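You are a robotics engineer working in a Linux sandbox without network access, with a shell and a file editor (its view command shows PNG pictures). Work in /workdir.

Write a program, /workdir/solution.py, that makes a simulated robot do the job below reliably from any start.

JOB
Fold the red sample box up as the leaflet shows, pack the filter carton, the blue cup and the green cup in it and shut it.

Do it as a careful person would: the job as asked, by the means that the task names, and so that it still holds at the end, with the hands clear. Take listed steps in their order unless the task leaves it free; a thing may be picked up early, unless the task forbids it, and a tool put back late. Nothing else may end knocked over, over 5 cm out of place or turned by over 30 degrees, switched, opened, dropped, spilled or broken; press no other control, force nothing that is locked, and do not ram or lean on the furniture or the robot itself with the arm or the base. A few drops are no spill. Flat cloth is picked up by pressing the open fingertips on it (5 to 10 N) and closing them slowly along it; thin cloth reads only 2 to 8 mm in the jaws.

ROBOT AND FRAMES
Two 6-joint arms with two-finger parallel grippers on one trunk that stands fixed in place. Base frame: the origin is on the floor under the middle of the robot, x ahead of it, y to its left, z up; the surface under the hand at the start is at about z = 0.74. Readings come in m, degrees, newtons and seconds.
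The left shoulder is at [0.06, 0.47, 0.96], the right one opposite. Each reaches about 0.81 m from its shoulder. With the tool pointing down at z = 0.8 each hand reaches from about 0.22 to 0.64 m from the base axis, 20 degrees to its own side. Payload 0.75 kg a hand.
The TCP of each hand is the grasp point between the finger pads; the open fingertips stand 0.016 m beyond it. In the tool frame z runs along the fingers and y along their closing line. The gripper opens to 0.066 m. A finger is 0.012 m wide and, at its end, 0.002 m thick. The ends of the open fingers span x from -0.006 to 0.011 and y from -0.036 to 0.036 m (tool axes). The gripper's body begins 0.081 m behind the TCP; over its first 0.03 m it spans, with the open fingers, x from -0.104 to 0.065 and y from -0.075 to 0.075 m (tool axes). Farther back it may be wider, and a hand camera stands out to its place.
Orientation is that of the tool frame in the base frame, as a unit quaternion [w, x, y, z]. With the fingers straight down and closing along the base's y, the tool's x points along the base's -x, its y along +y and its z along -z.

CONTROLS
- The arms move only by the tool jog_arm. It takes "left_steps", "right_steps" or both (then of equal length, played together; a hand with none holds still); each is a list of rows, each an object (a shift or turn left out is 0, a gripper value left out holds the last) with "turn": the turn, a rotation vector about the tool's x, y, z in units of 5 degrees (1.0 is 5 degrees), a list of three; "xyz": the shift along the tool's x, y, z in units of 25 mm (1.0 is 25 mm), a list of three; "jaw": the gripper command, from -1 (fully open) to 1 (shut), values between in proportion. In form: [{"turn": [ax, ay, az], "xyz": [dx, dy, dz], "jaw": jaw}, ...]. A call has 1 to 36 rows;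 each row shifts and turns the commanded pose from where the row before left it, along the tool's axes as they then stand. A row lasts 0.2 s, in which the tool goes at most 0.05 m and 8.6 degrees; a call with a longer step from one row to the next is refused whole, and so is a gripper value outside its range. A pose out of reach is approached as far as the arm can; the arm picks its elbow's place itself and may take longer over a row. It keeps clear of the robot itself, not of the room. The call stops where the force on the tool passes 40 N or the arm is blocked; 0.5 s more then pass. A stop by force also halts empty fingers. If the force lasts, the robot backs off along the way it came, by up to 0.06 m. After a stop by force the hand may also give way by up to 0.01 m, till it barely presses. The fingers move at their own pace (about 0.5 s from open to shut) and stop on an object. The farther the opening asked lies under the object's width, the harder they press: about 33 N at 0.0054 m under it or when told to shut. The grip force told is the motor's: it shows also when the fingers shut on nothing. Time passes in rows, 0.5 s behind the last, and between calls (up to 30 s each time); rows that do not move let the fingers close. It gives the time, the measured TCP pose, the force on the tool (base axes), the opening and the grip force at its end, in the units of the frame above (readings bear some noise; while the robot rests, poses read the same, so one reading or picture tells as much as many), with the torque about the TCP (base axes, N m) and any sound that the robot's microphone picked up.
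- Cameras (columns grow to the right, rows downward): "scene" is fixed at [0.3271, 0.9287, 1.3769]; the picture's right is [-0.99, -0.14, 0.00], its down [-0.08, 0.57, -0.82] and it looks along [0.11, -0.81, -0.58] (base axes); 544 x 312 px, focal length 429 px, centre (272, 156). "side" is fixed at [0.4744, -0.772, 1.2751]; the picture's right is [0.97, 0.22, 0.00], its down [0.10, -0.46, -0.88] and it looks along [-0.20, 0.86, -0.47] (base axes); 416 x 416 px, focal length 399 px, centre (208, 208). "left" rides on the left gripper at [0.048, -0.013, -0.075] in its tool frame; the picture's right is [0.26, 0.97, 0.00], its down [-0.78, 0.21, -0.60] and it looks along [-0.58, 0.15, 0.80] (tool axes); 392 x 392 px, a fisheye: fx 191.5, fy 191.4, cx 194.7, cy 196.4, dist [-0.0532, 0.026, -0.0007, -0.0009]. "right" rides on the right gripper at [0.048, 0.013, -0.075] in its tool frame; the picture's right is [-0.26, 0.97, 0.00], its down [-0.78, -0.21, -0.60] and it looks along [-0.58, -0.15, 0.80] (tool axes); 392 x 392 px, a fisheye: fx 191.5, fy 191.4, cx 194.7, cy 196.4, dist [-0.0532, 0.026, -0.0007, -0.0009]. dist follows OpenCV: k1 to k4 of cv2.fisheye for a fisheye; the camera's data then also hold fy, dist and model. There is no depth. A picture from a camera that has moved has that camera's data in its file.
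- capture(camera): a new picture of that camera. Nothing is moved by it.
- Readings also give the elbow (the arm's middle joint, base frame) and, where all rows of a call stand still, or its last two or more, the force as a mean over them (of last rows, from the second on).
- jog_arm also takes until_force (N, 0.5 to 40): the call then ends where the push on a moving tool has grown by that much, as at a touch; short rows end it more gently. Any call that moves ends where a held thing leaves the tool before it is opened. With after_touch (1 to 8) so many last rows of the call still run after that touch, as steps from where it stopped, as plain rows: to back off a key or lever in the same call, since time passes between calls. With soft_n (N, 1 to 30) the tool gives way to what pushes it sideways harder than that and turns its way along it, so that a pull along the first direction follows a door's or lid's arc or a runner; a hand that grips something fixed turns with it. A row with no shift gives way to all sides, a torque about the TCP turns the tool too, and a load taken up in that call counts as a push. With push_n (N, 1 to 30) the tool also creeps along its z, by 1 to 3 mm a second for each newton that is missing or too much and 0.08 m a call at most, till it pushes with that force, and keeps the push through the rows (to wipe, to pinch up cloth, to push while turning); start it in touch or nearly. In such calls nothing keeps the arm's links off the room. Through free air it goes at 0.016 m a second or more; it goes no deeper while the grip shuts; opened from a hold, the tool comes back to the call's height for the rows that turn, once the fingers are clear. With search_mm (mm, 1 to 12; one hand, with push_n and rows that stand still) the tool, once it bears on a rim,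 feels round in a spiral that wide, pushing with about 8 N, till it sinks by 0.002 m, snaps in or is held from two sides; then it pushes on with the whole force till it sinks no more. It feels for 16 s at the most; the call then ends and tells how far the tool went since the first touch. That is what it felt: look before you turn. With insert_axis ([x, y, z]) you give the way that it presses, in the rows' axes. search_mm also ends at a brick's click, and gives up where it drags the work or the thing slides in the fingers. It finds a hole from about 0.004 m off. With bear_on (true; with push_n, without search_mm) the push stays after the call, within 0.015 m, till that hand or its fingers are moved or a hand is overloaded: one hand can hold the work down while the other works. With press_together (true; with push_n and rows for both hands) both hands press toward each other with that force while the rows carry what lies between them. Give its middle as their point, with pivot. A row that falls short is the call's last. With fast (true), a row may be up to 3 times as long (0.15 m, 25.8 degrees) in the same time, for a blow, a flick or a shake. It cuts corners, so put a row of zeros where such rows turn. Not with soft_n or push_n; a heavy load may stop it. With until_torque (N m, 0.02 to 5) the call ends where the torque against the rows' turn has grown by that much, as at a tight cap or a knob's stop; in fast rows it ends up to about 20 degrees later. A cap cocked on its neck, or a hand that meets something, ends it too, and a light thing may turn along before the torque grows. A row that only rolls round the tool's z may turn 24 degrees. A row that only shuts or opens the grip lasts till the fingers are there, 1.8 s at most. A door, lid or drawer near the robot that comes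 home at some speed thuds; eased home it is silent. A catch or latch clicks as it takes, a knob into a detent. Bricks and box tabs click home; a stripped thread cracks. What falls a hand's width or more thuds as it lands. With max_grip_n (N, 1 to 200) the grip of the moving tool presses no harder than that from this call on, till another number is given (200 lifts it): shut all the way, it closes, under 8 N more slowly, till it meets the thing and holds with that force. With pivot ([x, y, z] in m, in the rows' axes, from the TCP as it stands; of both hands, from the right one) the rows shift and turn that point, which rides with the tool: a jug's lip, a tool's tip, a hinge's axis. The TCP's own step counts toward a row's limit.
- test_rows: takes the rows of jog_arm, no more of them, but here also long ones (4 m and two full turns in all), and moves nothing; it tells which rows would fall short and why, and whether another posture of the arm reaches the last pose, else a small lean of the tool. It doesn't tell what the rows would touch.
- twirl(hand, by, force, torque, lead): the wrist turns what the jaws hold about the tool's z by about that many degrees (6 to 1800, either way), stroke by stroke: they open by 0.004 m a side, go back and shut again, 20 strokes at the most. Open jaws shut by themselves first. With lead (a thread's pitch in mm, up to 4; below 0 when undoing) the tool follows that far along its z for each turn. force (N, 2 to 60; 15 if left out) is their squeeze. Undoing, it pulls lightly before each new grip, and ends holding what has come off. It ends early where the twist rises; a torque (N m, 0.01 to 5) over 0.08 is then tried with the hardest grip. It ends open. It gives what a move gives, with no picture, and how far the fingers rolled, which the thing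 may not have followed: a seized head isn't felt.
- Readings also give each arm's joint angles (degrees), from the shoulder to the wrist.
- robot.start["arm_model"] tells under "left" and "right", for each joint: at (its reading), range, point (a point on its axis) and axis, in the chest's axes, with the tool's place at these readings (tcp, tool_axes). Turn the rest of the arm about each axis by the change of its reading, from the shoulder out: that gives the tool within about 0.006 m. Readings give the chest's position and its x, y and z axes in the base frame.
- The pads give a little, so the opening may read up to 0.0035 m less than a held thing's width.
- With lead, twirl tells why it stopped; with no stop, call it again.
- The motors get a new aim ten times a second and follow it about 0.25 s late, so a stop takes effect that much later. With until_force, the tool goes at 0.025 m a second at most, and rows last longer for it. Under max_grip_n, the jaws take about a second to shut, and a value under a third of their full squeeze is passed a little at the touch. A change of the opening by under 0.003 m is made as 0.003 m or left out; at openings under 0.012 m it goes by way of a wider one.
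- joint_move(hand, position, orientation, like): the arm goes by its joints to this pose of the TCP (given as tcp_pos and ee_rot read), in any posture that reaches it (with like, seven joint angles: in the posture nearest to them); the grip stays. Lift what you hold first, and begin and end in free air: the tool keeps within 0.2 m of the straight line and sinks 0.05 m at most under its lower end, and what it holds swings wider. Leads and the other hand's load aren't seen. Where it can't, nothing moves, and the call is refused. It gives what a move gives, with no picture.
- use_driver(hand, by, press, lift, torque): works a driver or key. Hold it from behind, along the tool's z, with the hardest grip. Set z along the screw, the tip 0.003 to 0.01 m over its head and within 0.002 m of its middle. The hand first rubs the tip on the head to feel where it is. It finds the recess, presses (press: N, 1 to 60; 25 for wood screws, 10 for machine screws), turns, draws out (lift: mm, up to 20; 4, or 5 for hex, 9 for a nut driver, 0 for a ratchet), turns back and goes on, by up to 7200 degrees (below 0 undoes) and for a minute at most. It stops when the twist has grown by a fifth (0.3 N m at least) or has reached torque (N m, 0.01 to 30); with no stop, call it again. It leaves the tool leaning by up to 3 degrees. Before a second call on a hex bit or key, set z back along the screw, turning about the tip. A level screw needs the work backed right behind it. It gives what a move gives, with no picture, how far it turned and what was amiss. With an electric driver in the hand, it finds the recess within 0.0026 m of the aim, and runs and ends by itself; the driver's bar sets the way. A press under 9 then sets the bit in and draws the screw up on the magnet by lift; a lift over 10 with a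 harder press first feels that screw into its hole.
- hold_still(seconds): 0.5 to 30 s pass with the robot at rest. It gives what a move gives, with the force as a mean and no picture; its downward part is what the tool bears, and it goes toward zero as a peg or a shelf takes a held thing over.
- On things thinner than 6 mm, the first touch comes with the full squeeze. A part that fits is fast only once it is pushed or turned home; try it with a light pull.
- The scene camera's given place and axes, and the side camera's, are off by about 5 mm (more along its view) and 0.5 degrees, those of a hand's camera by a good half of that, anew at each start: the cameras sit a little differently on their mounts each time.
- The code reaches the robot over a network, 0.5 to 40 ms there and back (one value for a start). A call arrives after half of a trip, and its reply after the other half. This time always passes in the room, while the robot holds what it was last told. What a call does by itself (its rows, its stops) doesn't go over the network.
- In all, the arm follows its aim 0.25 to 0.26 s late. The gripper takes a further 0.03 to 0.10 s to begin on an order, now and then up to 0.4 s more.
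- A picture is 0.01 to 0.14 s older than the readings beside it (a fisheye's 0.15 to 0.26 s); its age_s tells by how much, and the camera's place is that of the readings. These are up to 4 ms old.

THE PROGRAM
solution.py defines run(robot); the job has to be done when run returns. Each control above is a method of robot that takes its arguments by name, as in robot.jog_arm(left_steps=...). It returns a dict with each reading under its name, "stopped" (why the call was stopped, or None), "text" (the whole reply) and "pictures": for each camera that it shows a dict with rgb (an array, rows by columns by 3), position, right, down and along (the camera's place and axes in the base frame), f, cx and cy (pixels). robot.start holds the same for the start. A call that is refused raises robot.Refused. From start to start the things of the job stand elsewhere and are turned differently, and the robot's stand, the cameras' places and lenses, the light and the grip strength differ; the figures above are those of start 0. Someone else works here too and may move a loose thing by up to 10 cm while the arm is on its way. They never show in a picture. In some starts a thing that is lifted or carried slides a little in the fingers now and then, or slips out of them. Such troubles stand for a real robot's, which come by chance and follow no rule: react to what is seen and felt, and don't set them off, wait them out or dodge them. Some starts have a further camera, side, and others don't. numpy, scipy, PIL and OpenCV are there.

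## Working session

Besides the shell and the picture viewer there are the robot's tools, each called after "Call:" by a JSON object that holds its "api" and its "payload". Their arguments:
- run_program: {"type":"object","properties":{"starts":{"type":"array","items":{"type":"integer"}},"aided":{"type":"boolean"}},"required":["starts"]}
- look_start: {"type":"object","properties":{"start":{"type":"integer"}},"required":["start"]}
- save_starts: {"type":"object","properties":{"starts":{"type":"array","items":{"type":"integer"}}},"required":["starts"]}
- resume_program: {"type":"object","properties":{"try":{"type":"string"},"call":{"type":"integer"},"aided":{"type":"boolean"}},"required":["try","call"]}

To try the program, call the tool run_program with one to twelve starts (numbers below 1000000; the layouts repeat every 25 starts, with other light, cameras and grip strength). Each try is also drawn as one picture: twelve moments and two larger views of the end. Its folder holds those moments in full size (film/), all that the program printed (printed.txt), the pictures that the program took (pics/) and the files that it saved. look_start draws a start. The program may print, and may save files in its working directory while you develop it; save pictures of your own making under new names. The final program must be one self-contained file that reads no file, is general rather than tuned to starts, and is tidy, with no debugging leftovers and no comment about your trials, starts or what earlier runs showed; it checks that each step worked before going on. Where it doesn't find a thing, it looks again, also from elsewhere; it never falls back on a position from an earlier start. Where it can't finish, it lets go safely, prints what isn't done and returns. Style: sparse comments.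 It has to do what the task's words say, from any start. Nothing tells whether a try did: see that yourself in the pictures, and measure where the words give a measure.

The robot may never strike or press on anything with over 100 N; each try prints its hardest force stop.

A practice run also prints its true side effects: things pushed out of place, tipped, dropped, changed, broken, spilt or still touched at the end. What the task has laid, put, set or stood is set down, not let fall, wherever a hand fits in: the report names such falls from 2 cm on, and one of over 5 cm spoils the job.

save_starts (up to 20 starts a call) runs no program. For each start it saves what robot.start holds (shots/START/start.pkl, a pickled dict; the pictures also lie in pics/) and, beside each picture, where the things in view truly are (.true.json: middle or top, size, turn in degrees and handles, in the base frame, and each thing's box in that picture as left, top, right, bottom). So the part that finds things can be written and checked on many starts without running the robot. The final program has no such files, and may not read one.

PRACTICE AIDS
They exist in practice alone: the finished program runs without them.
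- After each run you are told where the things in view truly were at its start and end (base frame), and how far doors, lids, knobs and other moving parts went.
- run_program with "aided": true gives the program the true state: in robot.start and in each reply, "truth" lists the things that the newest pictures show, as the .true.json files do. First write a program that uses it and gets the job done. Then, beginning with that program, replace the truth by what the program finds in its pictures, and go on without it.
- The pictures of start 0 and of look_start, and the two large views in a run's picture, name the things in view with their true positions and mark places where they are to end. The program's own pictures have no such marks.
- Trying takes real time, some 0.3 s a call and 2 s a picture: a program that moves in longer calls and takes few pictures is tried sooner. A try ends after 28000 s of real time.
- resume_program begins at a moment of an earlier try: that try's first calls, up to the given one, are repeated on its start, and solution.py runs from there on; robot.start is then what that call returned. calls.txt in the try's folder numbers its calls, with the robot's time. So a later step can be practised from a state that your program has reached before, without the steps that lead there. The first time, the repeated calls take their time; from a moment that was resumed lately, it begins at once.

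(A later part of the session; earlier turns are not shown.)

```bash
cd /workdir; cat src/g_job.py
```

```text
# ---------------------------------------------------------------- ways of touching the box

FORK = 30.0
HOLD = 17.0
LEANS = (-50, -75, -25, -100), (15, 25, 35, 45), (0, 90, -90)


def fingers(finger, gap):
    return np.vstack([finger_points(f, gap, 2) for f in ((finger,) if finger else (1, -1))])


def resting(point, R, finger=0, gap=0.0):
    """The way in which a fingertip stands on a level face at the point."""
    way = Way(point, R, tip(finger, gap), gap=gap)
    way.tcp[2] += point[2] - (way.tcp + fingers(finger, gap) @ R.T)[:, 2].min()
    return way


class Handling(Eyes):
    def turned(self, azimuth, tilt, roll=0, side=1):
        return tool(self.box.pose[2] + azimuth * side, tilt, roll * side)

    def against(self, name, angles, R, finger, gap, reach, slide=0.0, push=0.0):
        """The way in which a finger pushes on the outer face of a panel, or (push below 0) stays that far off it."""
        turn, shift = self.box.frames(angles)[name]
        point = self.box.point(name, reach, slide, -CARD / 2, angles)
        way = Way(point, R, tip(finger, gap), turn[:, 2] * max(push, 0), float(gap))
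        flat, outline = (way.tcp + fingers(finger, way.gap) @ R.T - shift) @ turn, PANELS[name][3]
        over = ((flat[:, :2] > outline.min(0)) & (flat[:, :2] < outline.max(0))).all(1)
        way.tcp -= turn[:, 2] * (flat[over, 2].max(initial=0) + max(-push, 0))
        return way

    def pinching(self, name, angles, reach, slide, lean, flip, above=0.0):
        """The way in which the jaws straddle a panel, pointing at its crease (lean 0) or along it (90)."""
        turn, way = self.box.frames(angles)[name][0], PANELS[name][2]
        c, s = cos_sin(lean)
        y, z = turn[:, 2] * flip, -turn @ (way * c + abs(np.cross(way, Z)) * s)
        return Way(self.box.point(name, reach, slide, above, angles), np.c_[np.cross(y, z), y, z], tip(0, 0))

    def wedge(self, back, lid, reach, turn, gap):
        """The way in which one fingertip bears on the lid while the jaws, turned off its plane, span the flap."""
        angles = {'back': back, 'lid': lid}
        outward, _, inward = self.box.frames(angles)['lid'][0].T
        c, s = cos_sin(turn)
        y = inward * c + outward * s
        z = rot(y * -15) @ (inward * s - outward * c)
        return Way(self.box.point('lid', reach, -30, -CARD / 2, angles), np.c_[np.cross(y, z), y, z],
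                   vec(4.5, -gap / 2, 16.2), gap=float(gap))

    def side_grip(self):
        return self.pinching(('side', -1), {}, 28, 0, 0, -1)

    def front_grip(self):
        return self.pinching('front', {'front': 90}, 15, 50, 0, 1, 2.8)

    def pressing(self, arm, spots, beside=(), moves=(np.zeros(3),), leans=LEANS):
        """The way to press on one of the spots that leaves most room, also after these changes of the box's pose."""
        def plan(spot, azimuth, tilt, roll):
            R = tool(azimuth * arm.side, tilt, roll * arm.side)
            return [resting(Box(*self.box.pose + move).world(*spot), R) for move in moves]
        return plan(*self.choose(arm, plan, spots, *leans, beside=beside, clear=True))[0]

    def press(self, arm, way, force):
        arm.holding = way
        if way.point[2] < TABLE + 20:
            self.travel(arm, way.shifted(Z * 65))
            self.check()
        else:
            self.travel(arm, way.shifted(Z * 25))
        self.move({arm: [way.shifted(Z * 3)]}, 10)
        self.settle(arm, 1.5)
        self.move({arm: [way.shifted(0, -Z * force)]}, 3)

    def release(self, *arms, height=40):
        ways = {arm: Way(*arm.pose(arm.aim)) for arm in arms}
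        self.move({arm: [way, way.shifted(height * Z)] for arm, way in ways.items()}, 8)

    def clamp(self, arm, target, *unsure, depth=40, thick=1.8):
        """Takes a panel between the jaws; target gives the way for the box as last seen."""
        for _ in range(3):
            before = target()
            before.gap = FORK
            self.travel(arm, before.shifted(-depth * before.R[:, 2]))
            self.check(*unsure)
            way = target()
            if np.linalg.norm(way.tcp - before.tcp) < 15:
                break
        self.move({arm: [way.shifted((8 - depth) * way.R[:, 2]), way]}, 8)
        self.settle(arm)
        self.grip(arm, 0)
        self.say('clamped', arm)
        if abs(arm.width - thick) > 1.3:
            raise Failed('the jaws missed the card')

    def unclamp(self, arm, depth=40):
        self.grip(arm, 24)
        p, R = arm.pose(arm.aim)
        self.move({arm: [Way(p - depth * R[:, 2], R)]})

    def slide(self, arm, grip, pose):
        """Slides the box to the pose by the wall in the jaws."""
        start, ways = self.box.pose, []
        for t in np.linspace(0, 1, 6)[1:]:
            self.box.pose = start + (pose - start) * t
            ways.append(grip())
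        self.move({arm: ways}, 8)
        self.settle(arm)
        self.move({arm: [ways[-1].shifted(0, -5 * Z)]})
        self.look()


# ---------------------------------------------------------------- the job

# Where the box is worked on: within both arms' reach, with the lid turned away from the leaflet.
FOR_SIDES, FOR_EARS, FOR_FRONT = vec(327, -124, -3), vec(327, -106, 0), vec(376, -90, -30)
FOR_BACK, FOR_FAR_WING, FOR_FLAP = vec(335, -40, -50), vec(305, -30, -78), vec(345, -40, -38)
FOR_PACKING, FOR_LID = vec(332, -12, -17), vec(390, -50, -40)
ASIDE = {'left': ((340, 300), (310, 340), (380, 310)), 'right': ((320, -490), (410, -510), (490, -520), (310, -560))}
PLACES = {'filter carton': (12, 45), 'blue cup': (-10, -2), 'green cup': (11, -53)}
# front wall, its tool's azimuth and tilt, reach and slide on the inner wall
RAISING = ((12, -90, 50, 26, 75), (25, -80, 45, 28, 72), (40, -60, 38, 30, 66), (55, -40, 30, 33, 58),
           (70, -20, 24, 36, 50), (80, 0, 20, 37, 44), (90, 0, 20, 37, 44))
# front wall, wall top, inner wall, tool's tilt, opening, reach, push
ROLLING = ((70, 2, 2, 20, 50, 40, 2), (90, 9, 8, 20, 50, 40, 6), (90, 22, 12, 20, 50, 40, 6), (86, 42, 14, 20, 50, 40, 5),
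           (84, 62, 16, 20, 50, 41, 4), (80, 80, 18, 20, 50, 41, 4), (80, 88, 20, 18, 50, 41, 4), (87, 90, 32, 10, 47, 42, 4),
           (90, 95, 42, 0, 43, 43, 3), (90, 95, 50, 0, 38, 43, 3), (90, 95, 58, 0, 33, 43, 3), (90, 95, 64, 0, 28, 43, 3))


class Job(Handling):
    def lies_at(self, pose, within):
        return (abs(self.box.pose - pose) < within).all()

    def drag_blank(self):
        change = FOR_SIDES - self.box.pose
        moves = [change * share for share in ((0, 0, 0), (0, 0.5, 0.5), (0.3, 1, 1), (1, 1, 1))]
        ways = {}
        for arm in self.arms:
            self.park(arm)
        for arm in self.arms:
            spots = [(x, y * arm.side, CARD) for x, y in ((0, 110), (45, 110), (90, 110), (-45, 110), (135, 65), (0, 50), (-100, 55))]
            spots = [spot for spot in spots if self.box.distance(self.box.world(spot)) < 1][:4]
            ways[arm] = self.pressing(arm, spots, list(ways.values()), moves)
            self.travel(arm, ways[arm].shifted(30 * Z))
        self.check()
        self.move({arm: [way.shifted(3 * Z), way.shifted(0, -9 * Z)] for arm, way in ways.items()}, 5)
        paths = {}
        for arm, way in ways.items():
            points = np.array([Box(*self.box.pose + move).world(self.box.local(way.point)) for move in moves])
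            paths[arm] = [Way(b, way.R, way.at, 5 * unit(b - a) - 9 * Z) for a, b in zip(points, points[1:])]
        self.move(paths, 8)
        self.move({arm: [path[-1].shifted(path[-1].point - arm.where(path[-1].at), path[-1].push)]
                   for arm, path in paths.items()}, 4)
        self.box.pose = FOR_SIDES.copy()
        self.say('dragged', *self.arms)
        self.release(*self.arms, height=60)
        self.look()

    def hold_side(self, pose):
        self.park(self.left)
        self.clamp(self.right, self.side_grip, ('side', -1))
        self.slide(self.right, self.side_grip, pose)

    def fetch(self, pose, within):
        if not self.lies_at(pose, within):
            self.hold_side(pose)
            self.unclamp(self.right)

    def sweeping(self, arm, start):
        name, R = ('side', arm.side), self.turned(-90, 20, -90, arm.side)
        return [self.against(name, {name: a}, R, arm.side, 40, np.interp(a, (20, 60), (44, 40)), push=5)
                for a in (*np.linspace(start, 129, 8), 132, 135, 138, 141)]

    def prising(self, name, slide, flip):
        """Ways in which one fingertip stands just inside a crease, and the jaws span the flat panel and turn it up."""
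        _, at, way, _ = PANELS[name]
        outward = self.box.R @ way
        level = np.c_[np.cross(outward * flip, -Z), outward * flip, -Z]
        foot = self.box.world(at + abs(np.cross(way, Z)) * slide - 4 * way + Z * CARD / 2)
        return [Way(foot, rot(np.cross(outward, Z) * turn) @ level, vec(5, -flip * 29, 16.2), gap=56.0)
                for turn in (-2.8, -2, -1, 1, 4, 8, 13, 22, 37)]

    def prise(self, name):
        """Lifts a side off the table by the friction of a finger on its cut edge."""
        arm = self.right
        option = self.choose(arm, lambda *o: self.prising(name, *o), (0, -25, 25), (1, -1))
        self.park(self.left)
        self.travel(arm, self.prising(name, *option)[0].shifted(25 * Z))
        self.check()
        ways = self.prising(name, *option)
        self.move({arm: [ways[0].shifted(4 * Z)]}, 6)
        self.settle(arm)
        self.move({arm: [ways[0].shifted(0, -20 * Z)]}, 3)
        self.say('pressed', arm)
        self.grip(arm, 0, 13)
        self.say('spanned', arm)
        for way in ways[1:]:
            way.gap = None
            self.move({arm: [way.shifted(0, -20 * Z)]})
            self.say('prising', arm)
            if arm.width < 40:
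                break
        else:
            self.wait(6)
        self.move({arm: [way.shifted(0, -8 * Z)]})
        self.grip(arm, 62)
        self.move({arm: [way, way.shifted(-55 * way.R[:, 2])]})
        self.box.angles[name] = 20.0
        self.look(name)
        self.say('prised')

    def fold_side(self, arm):
        name, other = ('side', arm.side), self.other(arm)
        for least in (16, 9, 9):
            if not self.lies_at(FOR_SIDES, (25, 35, 12)):
                self.drag_blank()
            if self.box.angles[name] < least:
                self.prise(name)
        if self.box.angles[name] < 9:
            raise Failed('the side slipped off the fingertip')
        self.park(arm)
        spots = [(0, y * other.side, CARD) for y in (30, 45, 15)]
        self.press(other, self.pressing(other, spots, self.sweeping(arm, 20)[::2] + self.sweeping(arm, 20)[-1:]), 15)
        self.travel(arm, self.sweeping(arm, max(self.box.angles[name], 19))[0].shifted(self.box.R @ Y * 18 * arm.side))
        self.check(name)
        if self.box.angles[name] < 11:
            raise Failed('the side is too low for a finger')
        ways = self.sweeping(arm, max(self.box.angles[name] - 3, 14))
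        self.move({arm: ways[:-4]}, 5)
        for way in ways[-4:]:
            if np.linalg.norm(arm.force) < 22:
                self.move({arm: [way]}, 5)
        self.say('over', arm)
        self.wait(10)
        self.move({arm: [self.against(name, {name: a}, ways[0].R, arm.side, ways[0].gap, reach, push=push)
                         for a, reach, push in ((120, 40, 0), (100, 40, 0), (80, 40, -8), (80, 80, -10))]}, 8)
        self.release(other, height=60)
        self.box.angles[name] = 79.0
        self.look(name)

    def ear_twisting(self, name, lean, flip):
        return [self.pinching(name, {name: a}, 38, 3 * name[1], lean * name[1], flip)
                for a in np.linspace(self.box.angles[name], 146, 9)]

    def fold_ear(self, name):
        arm, other = self.arms[::name[1]]
        roomy = self.room_distance(Box(*FOR_EARS).world(RIM)).min() > 15
        self.fetch(FOR_EARS if roomy else FOR_SIDES, (10, 12, 5) if roomy else (6, 6, 3))
        option = self.choose(arm, lambda *o: self.ear_twisting(name, *o)[::2], (90, 105, 75, 118), (1, -1))
        far = 1 if name[0] == 'front ear' else -1
        spots = [(x * far, y * other.side, CARD) for x, y in ((0, 20), (10, 0), (110, 10), (110, 50))]
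        hold = self.pressing(other, spots, self.ear_twisting(name, *option)[::2])
        self.park(arm)
        self.press(other, hold, 15)
        self.clamp(arm, lambda: self.ear_twisting(name, *option)[0], ('side', name[1]), name)
        ways = self.ear_twisting(name, *option)
        self.move({arm: ways[1:]})
        self.say('over', arm, other)
        self.wait(10)
        self.move({arm: ways[-2:-5:-1]})
        self.unclamp(arm)
        self.release(other, height=60)
        self.box.angles[name] = 85.0
        self.look(name, ('side', name[1]))

    def raising(self):
        return [self.against('inner', {'front': front, 'top': 3, 'inner': 3}, self.turned(azimuth, tilt, -90), 1, OPEN,
                             reach, slide, 3) for front, azimuth, tilt, reach, slide in RAISING]

    def rolling(self, stops=ROLLING):
        return [self.against('inner', {'front': front, 'top': top, 'inner': inner}, self.turned(0, tilt, -90), -1, gap,
                             reach, 44, push) for front, top, inner, tilt, gap, reach, push in stops]

    def hold_base(self):
        spots = [(x, y, CARD) for x, y in ((25, -40), (10, -40), (25, -25), (35, -55))]
        self.press(self.right, self.pressing(self.right, spots, self.raising()[::3] + self.rolling()[::3]), HOLD)

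    def under_front(self):
        return resting(self.box.world(-145, 74, 3), self.turned(-90, 50, -90), 1, OPEN)

    def raise_front(self):
        """The right hand tips the box, so that a left finger gets under the front wall and can push it up."""
        left, right, box = self.left, self.right, self.box
        self.hold_side(FOR_FRONT)
        outside = box.R @ Y * 30 + 3 * Z
        self.travel(left, self.under_front().shifted(outside + 20 * Z))
        self.look()
        level = Way(*right.pose(right.aim))
        self.move({left: [self.under_front().shifted(outside)], right: [level.swung(box.world(272, 0, 0), box.R @ Y * 4.5)]}, 5)
        self.settle(left, 1.5)
        self.move({left: [self.under_front()]}, 5)
        self.move({right: [level]}, 5)
        self.unclamp(right)
        self.say('under', left)
        self.hold_base()
        self.look()
        self.move({left: self.raising()}, 5)
        self.say('raised', left, right)
        self.wait(3)
        self.move({left: [self.against('inner', {'front': front}, self.turned(0, 20, -90), 1, OPEN, reach, 44, push)
                          for front, reach, push in ((70, 37, 0), (52, 40, -8), (52, 75, -8))]})
        box.angles['front'] = 52.0
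        self.look('front')

    def roll_in(self):
        """Rolls the inner wall over and pinches it to the front wall."""
        left, right, box = self.left, self.right, self.box
        front, top, inner = (box.angles[name] for name in ('front', 'top', 'inner'))
        stops = [(front, top, inner, 8, 50, 42, -7)]
< truncated lines 311-354 >
...lf.roll_in()
        self.rock()
        self.release(right, height=70)
        self.press_in()
        self.unclamp(left, 60)
        box.angles.update({'front': 90, 'top': 88, 'inner': 91, ('side', 1): 89, ('side', -1): 89,
                           ('front ear', 1): 90, ('front ear', -1): 90})
        self.park(right)
        self.look('front')
        if 'click' not in self.sounds:
            raise Failed('the tabs did not click')

    def hold_front(self, pose):
        if self.left.width > 12:
            self.clamp(self.left, self.front_grip, depth=55, thick=8.3)
        self.slide(self.left, self.front_grip, pose)

    def back_raising(self, lean, flip):
        ways = [self.pinching('flap', {'back': back}, 24, -45, lean, flip) for back in (0, 10, 20, 30, 45, 60, 75, 90)]
        return self.pitched(ways)

    def pitched(self, ways):
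        hinge = self.box.world(-65.5, 0, 0)
        return [way.swung(hinge, self.box.R @ Y * -pitch) for way, pitch in zip(ways, (16, 12, 6, 0, 0, 0, 0, 0))]

    def raise_back(self):
        """The left hand tips the box, so that the right can take the flap and swing the back wall up by it."""
        left, right = self.left, self.right
        self.hold_front(FOR_BACK)
        option = self.choose(right, self.back_raising, (-30, -45, -15), (1, -1), beside=[self.front_grip()])
        start = self.back_raising(*option)[0]
        start.gap = 56.0
        self.travel(right, start.shifted(-40 * start.R[:, 2]))
        self.look('back')
        ways, holds = self.back_raising(*option), self.pitched([Way(*left.pose(left.aim))] * 8)
        self.move({left: holds[:1]})
        self.move({right: ways[:1]}, 8)
        self.grip(right, 0)
        self.say('clamped', right)
        self.move({left: holds[1:], right: ways[1:]}, 10)
        self.say('up', right)
        self.wait(8)
        self.move({right: ways[-2:-4:-1]})
        self.unclamp(right)
        self.box.angles['back'] = 40.0
        self.look('back')

    def wing_twisting(self, side, lean, flip, back):
        name, start = ('wing', side), self.box.angles['back']
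        return [self.pinching(name, {name: a, 'back': start + (back - start) * min(a / 80, 1)}, 36, 30, lean, flip)
                for a in np.linspace(self.box.angles[name], 145, 9)]

    def fold_wing(self, side):
        name, right = ('wing', side), self.right
        self.park(right)
        self.hold_front(FOR_BACK if side < 0 else FOR_FAR_WING)
        option = self.choose(right, lambda *o: self.wing_twisting(side, *o), (60, 70), (1, -1), (55, 70, 88),
                             beside=[self.front_grip()])
        self.clamp(right, lambda: self.wing_twisting(side, *option)[0], 'back', name)
        ways = self.wing_twisting(side, *option)
        self.move({right: ways[1:]})
        self.say('over', right)
        self.wait(12)
        self.move({right: ways[-2:-5:-1]})
        self.unclamp(right)
        self.box.angles[name] = 85.0
        self.look('back', name)

    def flap_twisting(self, lean, flip):
        back, lid, flap = (self.box.angles[name] for name in ('back', 'lid', 'flap'))
        return [self.pinching('flap', {'back': back + (30 - back) * t, 'lid': lid, 'flap': flap + (118 - flap) * t},
                              24, -30, lean, flip) for t in np.linspace(0, 1, 7)]

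    def fold_flap(self):
        right = self.right
        self.park(right)
        self.hold_front(FOR_FLAP)
        option = self.choose(right, self.flap_twisting, (-30, -45, -15), (1, -1), beside=[self.front_grip()])
        self.clamp(right, lambda: self.flap_twisting(*option)[0], 'back', 'flap')
        ways = self.flap_twisting(*option)
        self.move({right: ways[1:]})
        self.say('over', right)
        self.wait(8)
        self.move({right: ways[-2:-4:-1]})
        self.unclamp(right)
        self.box.angles['flap'] = 65.0
        self.look('back', 'flap')

    def wedging(self):
        back, lid = self.box.angles['back'], self.box.angles['lid']
        start = self.wedge(back, lid, 100, 0, OPEN)
        off = start.R[:, 1] * -8
        return [start.shifted(off - 45 * start.R[:, 2]), start.shifted(off), start,
                self.wedge(max(back, 60), max(lid, 4), 102, 22, OPEN), self.wedge(78, max(lid, 7), 105, 44, 60)]

    def lid_pressing(self, lid, push, azimuth, tilt, roll, slide):
        return self.against('lid', {'back': 90, 'lid': lid}, self.turned(azimuth, tilt, roll), 0, 0, 80, slide, push)

    def carry_lid(self):
        """The right hand squeezes flap and lid to a wedge and carries it over, till the flap is behind the front wall."""
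        left, right, box = self.left, self.right, self.box
        self.park(right)
        self.hold_front(FOR_LID)
        self.travel(right, self.wedging()[0])
        self.check('back', 'flap')
        self.move({right: self.wedging()[1:]}, 6)
        lid = max(box.angles['lid'], 7)
        self.move({right: [self.wedge(78, lid, *stop) for stop in
                           ((105, 44, 44), (102, 38, 39), (99, 31, 34), (96, 24, 28), (93, 18, 22))]}, 1.5, 2)
        self.say('wedged', right)
        self.move({right: [self.wedge(88, max(lid, 16), 93, 18, 22)]}, 6)
        self.unclamp(left, 55)
        box.angles.update(back=88, lid=max(lid, 16), flap=130)
        self.park(left)
        self.say('alone', right)
        self.move({right: [self.wedge(90, lid, 93, 18, 22) for lid in (30, 45, 60, 76)]}, 6)
        self.settle(right)
        self.say('down', right)
        box.angles.update(back=90, lid=76)

    def shut(self):
        """The left hand takes the lid over from the right and presses it home till its crease has settled."""
        left, right, box = self.left, self.right, self.box
        wedge, self.items = [], {}
        if box.angles['back'] + box.angles['lid'] < 160:
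            self.carry_lid()
            wedge = [Way(*right.pose(right.aim), gap=28.0)]
            wedge.append(wedge[0].shifted(-45 * wedge[0].R[:, 2]))
        option = self.choose(left, lambda *o: [self.lid_pressing(a, 0, *o) for a in (72, 90)],
                             (-70, -90, -110), (40, 30), (0, 90, -90), (50, 62), beside=wedge)
        self.travel(left, self.lid_pressing(box.angles['lid'], -30, *option))
        self.check('lid')
        self.move({left: [self.lid_pressing(box.angles['lid'], push, *option) for push in (0, 3)]}, 5)
        if wedge:
            self.grip(right, 28)
            self.move({right: wedge[1:]}, 5)
        self.say('let go', left)
        self.move({left: [self.lid_pressing(a, 2, *option) for a in (86, 91)]}, 3)
        self.settle(left)
        box.angles.update(lid=90, flap=90)
        self.park(right)
        self.wait(12)
        self.say('home', left)
        self.release(left)
        self.park(left)
        self.look('back', 'lid')

    def arm_for(self, name):
        return self.right if self.items[name].round else self.left

    def carrying(self, name, spot, heading, turn, tilt, lean):
        """The ways over an item, round it, and with it set down on the spot."""
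        arm, item = self.arm_for(name), self.items[name]
        facing = np.degrees(np.arctan2(*(item.pose[:2] - shoulder(arm.side)[:2])[::-1]))
        azimuth = turn + (facing if item.round else item.pose[2] + 180 * round((facing - item.pose[2]) / 180))
        up, R, width = 7 if item.round else 12 + abs(lean) / 4, rot(X * lean) @ tool(0, tilt), item.size[1]
        start = Way(item.place + Z * up, rz(azimuth) @ R, tip(0, 0), gap=min(width + 22, OPEN))
        end = Way(spot + Z * (up + 1), rz(heading) @ R, tip(0, 0), gap=width + (4 if item.round else 8 + abs(lean) / 3))
        return [start.shifted(-55 * start.R[:, 2]), start, end]

    def pick_up(self, name, spot, headings):
        """Grips an item in a way in which it can be set down on the spot, the tool facing one of the headings."""
        arm, item = self.arm_for(name), self.items[name]
        plan = functools.partial(self.carrying, name, spot)
        turns, leans = ((0, 30, -30, 60, -60, 90, -90), (0,)) if item.round else ((0, 180), (0, 12, -12, 22, -22))
        for _ in range(4):
            self.in_hand = name
            option = self.choose(arm, plan, headings, turns, (0, 15, -15, 30, -30, 42), leans, enough=15)
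            self.in_hand = None
            before = plan(*option)[0]
            self.travel(arm, before)
            self.look()
            above, start, end = plan(*option)
            if np.linalg.norm(above.tcp - before.tcp) < 12 and np.linalg.norm(rotvec(above.R @ before.R.T)) < 12:
                break
        if item.error > 4:
            item.pose = None
            raise Failed(f'the {name} is not under the hand')
        self.move({arm: [above.shifted(10 * start.R[:, 2]), start]}, 8)
        self.settle(arm)
        self.grip(arm, 0, 10)
        self.say('got', arm)
        if not -14 < arm.width - item.size[1] < 3 + abs(option[-1]) / 3:
            raise Failed(f'the jaws missed the {name}')
        arm.carrying, self.in_hand, start.gap = True, name, None
        return start, end

    def carry(self, name, start, end):
        """Carries the item in the jaws low over the table, till it hangs over the end."""
        arm, item = self.arm_for(name), self.items[name]
        path = np.linspace(start.point, end.point, 30)
        lift = LIFT if all(o.distance(path).min() > 55 for o in self.items.values() if o is not item) else 42
        self.move({arm: [start.shifted(lift * Z), end.shifted(lift * Z), end.shifted(LIFT * Z)]}, 14)
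        self.settle(arm)
        item.pose = np.r_[end.point[:2], item.pose[2] + rotvec(end.R @ start.R.T)[2]]

    def set_down(self, name, end, opening):
        arm, item = self.arm_for(name), self.items[name]
        self.move({arm: [end]}, 6, 1)
        self.say('down', arm)
        arm.carrying, self.in_hand, item.pose = False, None, None
        self.grip(arm, opening)
        self.move({arm: [end.shifted(-65 * end.R[:, 2])]})
        self.grip(arm, OPEN)
        self.look()

    def is_aside(self, name):
        item = self.items[name]
        if item.pose is None:
            return False
        x, y, _ = item.pose
        return y < max(-495, min(-450, -450 - (x - 400))) if item.round else y > 260 and x < 410

    def put_aside(self, name):
        arm, others = self.arm_for(name), [self.box] + [item for n, item in self.items.items() if n != name]
        spots = sorted(ASIDE[arm.name], key=lambda spot: -min(50, *(o.distance(vec(*spot, TABLE)) for o in others)))
        start, end = self.pick_up(name, vec(*spots[0], TABLE), np.array([0, -40, 40, -80, 80]) * arm.side)
        opening, end.gap = end.gap, None
        self.carry(name, start, end)
        self.set_down(name, end, opening)

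    def is_packed(self, name):
        item = self.items[name]
        return item.pose is not None and (abs(self.box.local(item.place)[:2]) < (45, 70)).all()

    def pack(self, name):
        arm, item, box = self.arm_for(name), self.items[name], self.box
        if self.left.width < 12 or not self.lies_at(FOR_PACKING, (25, 30, 15)):
            self.hold_front(FOR_PACKING)
            self.unclamp(self.left, 55)
        self.park(self.other(arm))
        self.look()
        (x, y), pose = PLACES[name], box.pose.copy()
        start, end = self.pick_up(name, box.world(x, y, CARD), pose[2] + (vec(90, -90) if item.round else vec(0, 180)))
        opening, end.gap = end.gap, None
        beside = end.shifted(box.world(10, 165 * arm.side, 0) - Box(*pose).world(x, y, CARD))
        self.carry(name, start, beside)
        self.look()
        if not self.lies_at(pose, (14, 14, 7)):
            raise Failed('the box has moved')
        # The item may sit off the middle of the jaws.
        turn = 0 if item.round else (box.pose[2] - item.pose[2] + 90) % 180 - 90
        end = beside.swung(item.place, Z * turn).shifted(box.world(x, y, CARD) - item.place)
        log('in hand', item.place - beside.point, turn, item.error)
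        self.move({arm: [beside.shifted(65 * Z), end.shifted(62 * Z), end.shifted(38 * Z)]}, 14)
        self.settle(arm)
        self.set_down(name, end, opening)

    def steps(self):
        """What is to be done, how to do it, how to tell that it is done, and the creases that it may change."""
        def beyond(name, angle):
            return lambda: self.box.angles[name] > angle
        call, hinges = functools.partial, ('back', 'lid', 'flap')
        for name in sorted(SIZES, key=lambda n: self.items[n].pose[1]):
            yield f'move the {name} aside', call(self.put_aside, name), call(self.is_aside, name), ()
        yield 'bring the blank within reach', self.drag_blank, call(self.lies_at, FOR_SIDES, (10, 14, 5)), ()
        for arm in self.arms:
            side = 'side', arm.side
            yield f'fold the {arm.name} side', call(self.fold_side, arm), beyond(side, 70), (side,)
        for ear in (('back ear', 1), ('front ear', 1), ('back ear', -1), ('front ear', -1)):
            yield f'fold the {ear[0]}s', call(self.fold_ear, ear), beyond(ear, 72), (ear, ('side', ear[1]))
        yield 'lock the front wall', self.fold_front, beyond('front', 80), ('front', 'top', 'inner')
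        yield 'raise the back wall', self.raise_back, beyond('back', 28), hinges
        for wing in (('wing', -1), ('wing', 1)):
            yield 'fold the wings', call(self.fold_wing, wing[1]), beyond(wing, 74), ('back', wing)
        yield 'fold the flap', self.fold_flap, beyond('flap', 50), hinges
        for name in [*SIZES] * 2:
            yield f'pack the {name}', call(self.pack, name), call(self.is_packed, name), ()
        yield 'shut the lid', self.shut, lambda: self.box.angles['back'] + self.box.angles['lid'] > 174, hinges

    def ensure(self, step, done, creases):
        """Does a step unless it is done; after trouble lets go, looks anew and tries again."""
        reason = 'the step does not hold'
        for attempt in range(ATTEMPTS + 1):
            try:
                if attempt:
                    self.let_go()
                    self.inspect(creases)
                if not done() and attempt < ATTEMPTS:
                    step()
                if done():
                    return
                log('NOT DONE')
            except (Failed, self.robot.Refused) as trouble:
                reason = trouble
                log('TROUBLE', trouble)
        raise Failed(reason)


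def run(robot):
    job, undone = Job(robot), ['find the blank and the things', 'fold, pack and shut the box']
    try:
        job.survey()
        steps = list(job.steps())
        while steps:
            undone = [step[0] for step in steps]
            job.ensure(*steps.pop(0)[1:])
    except (Failed, robot.Refused) as trouble:
        with contextlib.suppress(Failed, robot.Refused):
            job.let_go()
        print(f'Gave up ({trouble}). Not done:', '; '.join(dict.fromkeys(undone)))
    else:
        print('The box is folded, packed and shut.')
```

```bash
cd /workdir; sed -n 305,360p src/g_job.py; cat R; cat go; cat final.py
```

```text
    def roll_in(self):
        """Rolls the inner wall over and pinches it to the front wall."""
        left, right, box = self.left, self.right, self.box
        front, top, inner = (box.angles[name] for name in ('front', 'top', 'inner'))
        stops = [(front, top, inner, 8, 50, 42, -7)]
        if top + inner > 25:
            # With the inner wall bent already, the other finger has to set the front wall upright.
            stops = [(front, top, inner, 30, 62, 42, -7), (max(front, 68), top, inner, 30, 56, 40, 2), (84, top, inner, 28, 50, 40, 2)]
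        ways = self.rolling(stops + [stop for stop in ROLLING if stop[1] + stop[2] > top + inner or top + inner < 25])
        self.travel(left, ways[0].shifted(25 * Z))
        for way in ways:
            self.move({left: [way], right: [right.holding.shifted(0, -HOLD * Z - 0.7 * way.push * (1, 1, 0))]}, 4)
            self.say('roll', left, right)
        self.grip(left, 0)
        self.say('pinched', left, right)

    def rock(self):
        """Shears the pinched walls against each other, which drives the tabs down."""
        for tilt in (7, -2, 7, -2):
            way = Way(self.box.world(-65.6, 44, 9), self.turned(0, tilt, -90), tip(1, self.left.width), gap=0)
            self.move({self.left: [way]}, rest=2)
            self.say('rock', *self.arms)

    def press_in(self):
        """Presses on the wall top, the fingertips' broad side across it, while the pinch is eased and rocked."""
        left, right, box = self.left, self.right, self.box
        box.angles.update(front=90, top=70, inner=110)
        spots, across = [(-59.5, y, 54) for y in (-60, -70, -50)], ((-90 - box.pose[2],), (20, 14, 26), (90, -90))
        self.press(right, self.pressing(right, spots, [Way(*left.pose(left.aim), gap=14.0)], leans=across), 22)
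        for _ in range(4):
            self.say('pressed', left, right)
            self.grip(left, 14)
            self.say('eased', left, right)
            if 'click' in self.sounds:
                self.wait(8)
                break
            self.grip(left, 0)
            self.rock()
        self.release(right)

    def fold_front(self):
        left, right, box = self.left, self.right, self.box
        if box.angles['front'] < 43:
            self.raise_front()
        else:
            self.fetch(FOR_FRONT, (8, 15, 8))
            self.hold_base()
        self.sounds = ''
        self.roll_in()
        self.rock()
        self.release(right, height=70)
        self.press_in()
        self.unclamp(left, 60)
        box.angles.update({'front': 90, 'top': 88, 'inner': 91, ('side', 1): 89, ('side', -1): 89,
                           ('front ear', 1): 90, ('front ear', -1): 90})
#!/bin/bash
# short log: drop aims
W=400 ./L "${1:-.}" $2 | grep -v '^align' | sed -E 's/ aim \[[^]]*\]//g; s/\.0([],])/\1/g; s/np.float64//g; s/, /,/g' | cut -c1-${W:-190}
#!/bin/bash
# [X='python'] ./go last [run:mark ...]
cd /workdir; l=$1; shift; python3 mk.py x8.py "$@"; echo "LAST=$l" >> solution.py; echo "$X" >> solution.py
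"""builds the final solution.py without the development hooks"""
import glob,re,py_compile,sys
src=''.join(open(f).read() for f in sorted(glob.glob('/workdir/src/[a-y]_*.py')))
src=''.join(l for l in src.splitlines(True) if not re.match(r"\s*(if .*: )?(self\.say|log)\(",l))
assert 'say(' not in src and not re.search(r'(?<![.\w])log\(',src) and 'truth' not in src
out=sys.argv[1] if len(sys.argv)>1 else '/workdir/solution.py'
open(out,'w').write(src); py_compile.compile(out,doraise=True); print(len(src.splitlines()),'lines')
```

```bash
cd /workdir; cat src/e_robot.py
```

```text
# ---------------------------------------------------------------- moving

PLATE = vec(-300, -700, 767), vec(186, 700, 843)
TALL = 270.0
ATTEMPTS = 5
ASTRAY = vec(0.9, 2.4, 1.7, 1.8, 1.5, 2.2)


class Stopped(Failed):
    pass


class Hands:
    """Both arms, what stands round them, and moves that keep clear of it."""

    def __init__(self, robot):
        self.robot, self.sounds = robot, ''
        self.left, self.right = self.arms = [Arm(name, robot.start) for name in SIGN]
        self.box, self.items = Box(380, -60, 0), {name: Item(name) for name in SIZES}
        self.obstacles, self.in_hand = None, None
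        self.lens = {name: Camera(picture) for name, picture in robot.start['pictures'].items()}
        self.fixed = {name: np.zeros(6) for name in self.lens if name not in SIGN}  # each fixed camera's correction

    def other(self, arm):
        return self.left if arm is self.right else self.right

    def take(self, reply):
        for arm in self.arms:
            arm.read(reply)
        self.sounds += str(reply.get('heard') or '')
        return reply

    def wait(self, seconds):
        self.take(self.robot.hold_still(seconds=seconds))

    def picture(self, name):
        camera = Camera(self.robot.capture(camera=name)['pictures'][name])
        if name in SIGN:
            camera.p, camera.R = getattr(self, name).camera_pose()
        else:
            camera.move(self.fixed[name])
        return camera

    def pictures(self):
        self.wait(0.5)
        return [self.picture(name) for name in (*self.fixed, *SIGN)]

    def send(self, steps, rest=0, **options):
        """Plays each arm's steps (joints, opening, push, point pushed with), then rest rows that stand still."""
        steps = {arm: s + [s[-1]] * rest for arm, s in steps.items()}
        done, count = 0, len(next(iter(steps.values())))
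        for _ in range(30):
            rows = {arm.name + '_steps': [arm.row(*step) for step in s[done:done + 36]] for arm, s in steps.items()}
            reply = self.take(self.robot.jog_arm(**rows, **options))
            stopped = reply['stopped']
            if 'out of reach' in reply['text']:
                for arm in steps:
                    arm.restart()
                raise Stopped('a hand does not reach')
            if stopped:
                # A stop drops the commands of both arms. Card that gives way in the jaws causes one, too.
                steps = {arm: steps.get(arm) or [(arm.aim, arm.gap, arm.push, arm.at)] * count for arm in self.arms}
                for arm in self.arms:
                    arm.restart()
                if 'left the tool' not in stopped or any(arm.carrying for arm in self.arms):
                    break
            done += max(int(re.search(r'row (\d+)', stopped + ' row 1')[1]) - 1, 0) if stopped else 36
            if done >= count:
                return
        raise Stopped(stopped)

    def move(self, paths, pace=12, rest=0):
        """Takes each arm straight through its list of ways, pace mm a row."""
        steps = {arm: [(arm.aim, arm.gap, arm.push)] for arm in paths}
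        for ways in zip(*paths.values()):
            legs = [(arm, way, *arm.pose(steps[arm][-1][0]), *steps[arm][-1][1:3]) for arm, way in zip(paths, ways)]
            n = max(max(1, np.linalg.norm(way.tcp - p) / pace, np.linalg.norm(rotvec(R.T @ way.R)) / 5,
                        np.linalg.norm(way.push - push) / 4) for _, way, p, R, _, push in legs)
            for t in np.linspace(0, 1, int(np.ceil(n)) + 1)[1:]:
                for arm, way, p, R, gap, push in legs:
                    turn, point = R @ rot(rotvec(R.T @ way.R) * t), p + R @ way.at
                    q = arm.joints(point + (way.point - point) * t - turn @ way.at, turn)
                    opening = gap if way.gap is None else gap + (way.gap - gap) * t
                    steps[arm].append((q, opening, push + (way.push - push) * t, way.at))
        self.send({arm: s[1:] for arm, s in steps.items()}, rest)

    def grip(self, arm, gap, force=200):
        self.send({arm: [(arm.aim, gap, arm.push, arm.at)]}, 2, max_grip_n=force)

    def settle(self, arm, within=1.0):
        for _ in range(4):
            if np.linalg.norm(arm.pose()[0] - arm.pose(arm.aim)[0]) < within:
                break
            arm.correct()
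            self.send({arm: [(arm.aim, arm.gap)]}, 1)

    def room_distance(self, points):
        near = block_distance(points, *PLATE)
        beside = map_coordinates(self.obstacles, ((points - GROUND[0, 0])[..., :2] / CELL).T, order=1, mode='nearest')
        near = np.minimum(near, np.maximum(beside.T, points[..., 2] - TABLE - TALL))
        for name, item in self.items.items():
            if name != self.in_hand:
                near = np.minimum(near, item.distance(points))
        return near

    def clearance(self, arm, q):
        points, other = arm.body(q), self.other(arm)
        return min(points[:, 2].min() - TABLE, self.room_distance(points).min(), self.box.distance(points).min(),
                   apart((*arm.pose(q), arm.gap), (*other.pose(other.aim), other.gap)))

    def travel(self, arm, way, rest=0):
        """Through free air to a way, by the joints and over whatever lies between."""
        if way.gap is not None and way.gap < arm.gap:
            arm.gap = way.gap
        ends = [arm.pose(arm.aim), (way.tcp, way.R)]
        home = unit((shoulder(arm.side) - way.tcp) * [1, 1, 0])
        best, route = -np.inf, None
        for shift in (0 * Z, 40 * Z, 80 * Z, 140 * Z, 80 * Z + 80 * home, 200 * Z + 60 * home):
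            stops = [arm.aim, *(arm.joints(p + shift, R) for p, R in ends), arm.joints(*ends[1])]
            path = np.vstack([np.linspace(a, b, 2 + int(self.rows_between(arm, a, b)))[1:]
                              for a, b in zip(stops, stops[1:]) if abs(b - a).max() > 1e-3] or [stops[-1]])
            room = np.array([self.clearance(arm, q) for q in [arm.aim, *path]])
            places = np.array([arm.pose(q)[0] for q in [arm.aim, *path]])
            need = np.minimum(*(room[end] + np.linalg.norm(places - places[end], axis=1) / 4 for end in (0, -1)))
            score = (room - np.minimum(need, 22)).min() - 5 * max(0, 15 - path[:, 2].min())
            if score > best:
                best, route = score, path
            if score > -2:
                break
        if best < -2: log('TIGHT', arm.name, best)
        steps = [(q, arm.gap) for q in route]
        if way.gap is not None and way.gap != arm.gap:
            steps += [(route[-1], way.gap)] * 3
        self.send({arm: steps}, rest)
        if (abs(arm.q - arm.aim) > ASTRAY).any():
            self.align(arm, arm.aim)
        elif way.tcp[2] < TABLE + 190:
            arm.learn()

    def align(self, arm, q):
        """Sets the arm's command anew: rows are relative, so one that fell short shifts all later ones."""
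        p, R = forward(arm.side, q - arm.middle)
        self.take(self.robot.joint_move(hand=arm.name, position=(p / 1000).tolist(), like=arm.readings,
                                        orientation=np.roll(Rotation.from_matrix(R).as_quat(), 1).tolist()))
        arm.restart()
        arm.sent, arm.aim = q - arm.middle, q

    @staticmethod
    def rows_between(arm, a, b):
        v = np.array([jacobian(arm.side, q) @ (b - a) for q in (a, (a + b) / 2, b)])
        return max(np.linalg.norm(v[:, :3], axis=1).max() / 30, np.linalg.norm(v[:, 3:], axis=1).max() / 6.5,
                   abs(b - a).max() / 7)

    def park(self, arm):
        self.travel(arm, Way(vec(290, 310 * arm.side, 950), tool(-70 * arm.side, 22), gap=OPEN))

    def let_go(self):
        """Takes both hands off whatever they touch; an item in the jaws is set down first."""
        for arm in self.arms:
            arm.restart()
        for arm in self.arms:
            p, R = arm.pose()
            if arm.carrying and arm.width > 25:
                with contextlib.suppress(Stopped):
                    self.move({arm: [Way(p + Z * (TABLE + 12 - arm.where(tip(0, 0))[2]), R)]}, 4)
            arm.carrying = False
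            self.grip(arm, min(max(arm.width + 12, 24), OPEN))
        if self.in_hand:
            self.items[self.in_hand].pose, self.in_hand = None, None
        for arm in self.arms:
            p, R = arm.pose()
            self.move({arm: [Way(p - 45 * R[:, 2] + 10 * Z, R)]}, 8)
        for arm in self.arms:
            self.park(arm)
            self.align(arm, arm.aim)

    def rate(self, arm, ways, beside=(), clear=False, floor=-np.inf):
        """The least room that the ways leave to the joints' limits, the surroundings, the other hand and (clear) the box."""
        joints = np.array([arm.joints(way.tcp, way.R) for way in ways])
        room = min(30, 2 * min(map(slack, joints)), 120 - abs(np.diff(joints, axis=0)).max(initial=0))
        for way in ways:
            if room > floor:
                gap = way.gap or 0.0
                points = way.tcp + hull(gap) @ way.R.T
                room = min(room, self.room_distance(points).min(), points[hull(gap)[:, 2] < -40, 2].min() - TABLE,
                           *(apart((way.tcp, way.R, gap), (w.tcp, w.R, w.gap or 0.0)) for w in beside))
                if clear and way is ways[0]:
                    room = min(room, 2 * self.box.distance(points[points[:, 2] > way.point[2] + 15]).min())
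        return room

    def choose(self, arm, plan, *options, beside=(), clear=False, enough=30):
        """Of the plan's options, each in order of preference, those that leave most room."""
        best, choice = -np.inf, None
        for index in sorted(itertools.product(*(range(len(o)) for o in options)), key=sum):
            values = [o[i] for o, i in zip(options, index)]
            if enough - sum(index) > best:
                room = min(enough, self.rate(arm, plan(*values), beside, clear, best + sum(index))) - sum(index)
                if room > best:
                    best, choice = room, values
        log('choice', arm.name, choice, best)
        return choice


# ---------------------------------------------------------------- looking

VIEWS = ((-50, 0, 0), (-75, 15, 70), (-50, 30, 110), (-30, 10, -40), (-85, 35, -90), (-85, 15, -130))


class Eyes(Hands):
    def view_of(self, arm, R, points, heights):
        """A clear pose, turned as R, from which the hand's camera sees most of the points."""
        camera = copy.copy(self.lens[arm.name])
        centre, best, choice = points.mean(0), -np.inf, None
        for dx, dy, z in itertools.product(range(-200, 121, 40), range(-80, 241, 40), heights):
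            way = Way(vec(centre[0] + dx, centre[1] + dy * arm.side, TABLE + z), R, gap=OPEN)
            camera.p, camera.R = way.tcp + R @ arm.mount[0], R @ arm.mount[1]
            pixels = camera.project(points)
            seen = camera.covers(pixels, 15) & ((pixels[:, 1] < 140) | (abs(pixels[:, 0] - 195) < 60))
            score = (seen * np.minimum(1, 230 / np.linalg.norm(points - camera.p, axis=1)) ** 2).mean()
            if score > max(best, 0) and slack(arm.joints(way.tcp, R)) >= 0 and self.clearance(arm, arm.joints(way.tcp, R)) > 35:
                best, choice = score, way
        return choice

    def views(self, points, turns=VIEWS[:1], heights=(170, 210)):
        """Each hand's pictures of the points, with its joint readings."""
        shots = []
        for arm in self.arms:
            for azimuth, tilt, roll in turns:
                way = self.view_of(arm, tool(azimuth * arm.side, tilt, roll * arm.side), points, heights)
                if way:
                    self.travel(arm, way, rest=3)
                    shots.append((arm, arm.q, self.picture(arm.name)))
            self.park(arm)
        return shots

    def look(self, *unsure, span=120, guesses=({},), more=()):
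        """Updates the items, the box's pose and the unsure creases; returns how far the box was from where it was thought."""
        cameras = [*more, *self.pictures()]
        for name, item in self.items.items():
            item.locate(cameras, self.in_hand == name)
        box, seen = self.box, follow([Sight(camera) for camera in cameras], self.box, unsure, span, guesses)
        if seen is None:
            raise Failed('the box is not to be seen')
        change, box.pose, box.angles = seen.pose - box.pose, seen.pose, seen.angles
        return np.linalg.norm(change * (1, 1, 2))

    def check(self, *unsure):
        """A last look before touching the box."""
        if self.look(*unsure, span=16) > 14:
            raise Failed('the box has moved')

    def seek(self, item):
        ring = np.c_[COMPASS.T * 120, np.full(24, TABLE)]
        for spot in (self.box.pose * (1, 1, 0), (430, -380, 0), (430, 240, 0)):
            if item.pose is None:
                item.locate([shot[2] for shot in self.views(ring + spot)])
        if item.pose is None:
            raise Failed(f'the {item.name} is not to be seen')

    def inspect(self, creases):
        """A thorough look from both sides, taking nothing for granted about the creases."""
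        guesses = [{}] + [dict.fromkeys(creases, angle) for angle in (0.0, 50.0, 89.0) if creases]
        with contextlib.suppress(Failed):
            self.look(*creases, guesses=guesses)
        shots = self.views(folded(self.box.stacked(), *FACES), VIEWS[:2])
        self.look(*creases, guesses=guesses, more=[shot[2] for shot in shots])
        for item in self.items.values():
            self.seek(item)

    def find_blank(self, cameras):
        self.box.pose = search_pose([Sight(camera) for camera in cameras], Box(380, -60, 0), vec(220, 280, 80))
        self.obstacles = map_obstacles(cameras, self.box, self.items.values())

    def calibrate(self, shots):
        """Fits the arms' errors and the blank's pose to the hands' pictures; tells whether they agree."""
        fingers = {}
        for arm in self.arms:
            cameras = [camera for a, _, camera in shots if a is arm]
            if len(cameras) < 3:
                return False
            move, firmness = arm.fit_fingers(cameras)
            fingers[arm] = move, weights(firmness, vec(0.4, 0.4, 0.4, 0.1, 0.1, 0.1))
        for search in (10, 3):
            views = []
            for arm, q, camera in shots:
                camera.p, camera.R = arm.camera_pose(q)
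                found = sight_blank(camera, self.box, search)
                if found:
                    camera.move(found[0])
                    views.append((arm, q, (self.box.local(camera.p), self.box.R.T @ camera.R),
                                  weights(found[1], vec(0.4, 0.4, 0.4, 0.08, 0.08, 0.08))))
            self.box.pose, misfits = fit_arms(self.arms, views, fingers, self.box.pose)
        log('cal', self.box.pose, misfits)
        return all(sum(view[0] is arm and misfit < 6 for view, misfit in zip(views, misfits)) >= 3 for arm in self.arms)

    def align_cameras(self, before, after):
        """Corrects the fixed cameras by the blank's outline; tells whether it lay still between their pictures."""
        rim, moves = self.box.world(RIM), {}
        for name, first, last in zip(self.fixed, before, after):
            found = [sight_blank(camera, self.box, 2, (1, 0.6)) for camera in (first, last)]
            if all(found):
                moves[name] = found[1][0]
                if abs(first.project(rim, found[0][0]) - last.project(rim, found[1][0])).mean() > 0.6:
                    return False
        log('fixed', *moves.items())
        if moves:
            self.fixed = moves
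        return bool(moves)

    def survey(self):
        """Finds the flat blank and measures the errors of the arms and the cameras against its outline."""
        self.find_blank(self.lens.values())
        for arm in self.arms:
            self.align(arm, arm.q)
        for _ in range(ATTEMPTS):
            try:
                for arm in self.arms:
                    arm.offsets = np.zeros(18)
                    self.park(arm)
                before = self.pictures()
                self.find_blank(before)
                shots = self.views(self.box.world(RIM), VIEWS, (110, 150))
                if self.calibrate(shots) and self.align_cameras(before, self.pictures()):
                    break
            except Stopped:
                self.let_go()
        else:
            raise Failed('the flat blank could not be measured')
        cameras = [shot[2] for shot in shots] + self.pictures()
        for item in self.items.values():
            item.locate(cameras)
        self.obstacles = map_obstacles(cameras, self.box, self.items.values())
        for item in self.items.values():
            self.seek(item)
```

```bash
cd /workdir; for s in 15 7 1; do echo == $s; grep -n -E "SHORT|TROUBLE|NOT DONE|STOP.*(force|block)|LOST|File|END|MARK" runs/079_start$s/log.txt | cut -c1-200; done
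```

```text
== 15
8:MARK 0 46
11:MARK 1 46
19:MARK 2 71
27:MARK 3 92
35:MARK 4 110
70:MARK 5 197
88:STOP stopped in row 1 (right hand): the force on the tool passed its limit at 40 N (the readings are from after the stop); the commanded pose is now the me
89:TROUBLE stopped in row 1 (right hand): the force on the tool passed its limit at 40 N (the readings are from after the stop); the commanded pose is now the measured one
114:MARK 6 318
127:MARK 7 371
137:MARK 8 406
147:MARK 9 442
157:MARK 10 472
193:MARK 11 557
204:MARK 12 598
213:MARK 13 630
222:MARK 14 661
232:MARK 15 691
244:MARK 16 736
255:MARK 17 777
266:MARK 18 811
269:MARK 19 811
272:MARK 20 811
275:MARK 21 811
291:MARK 22 875
292:END 875 1376.4 real 862
== 7
8:MARK 0 45
16:MARK 1 68
24:MARK 2 89
32:MARK 3 109
40:MARK 4 127
86:MARK 5 240
108:MARK 6 301
121:MARK 7 356
131:MARK 8 387
141:MARK 9 419
151:MARK 10 454
175:STOP stopped in row 1 (left hand): the force on the tool passed its limit at 40 N (the readings are from after the stop); the commanded pose is now the mea
176:TROUBLE stopped in row 1 (left hand): the force on the tool passed its limit at 40 N (the readings are from after the stop); the commanded pose is now the measured one
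215:MARK 11 628
226:MARK 12 667
235:MARK 13 695
241:TROUBLE the jaws missed the card
260:MARK 14 788
269:MARK 15 818
281:MARK 16 867
292:MARK 17 907
303:MARK 18 946
306:MARK 19 946
309:MARK 20 946
312:MARK 21 946
330:MARK 22 1006
331:END 1006 1589.2 real 1011
== 1
8:MARK 0 42
16:MARK 1 61
24:MARK 2 82
32:MARK 3 99
39:NOT DONE
53:MARK 4 160
101:MARK 5 268
123:MARK 6 324
136:MARK 7 378
146:MARK 8 409
156:MARK 9 436
166:MARK 10 465
202:MARK 11 543
213:MARK 12 581
222:MARK 13 612
231:MARK 14 642
240:MARK 15 671
252:MARK 16 720
263:MARK 17 758
274:MARK 18 796
277:MARK 19 796
280:MARK 20 796
283:MARK 21 796
299:NOT DONE
310:MARK 22 896
311:END 896 1489.1 real 864
```

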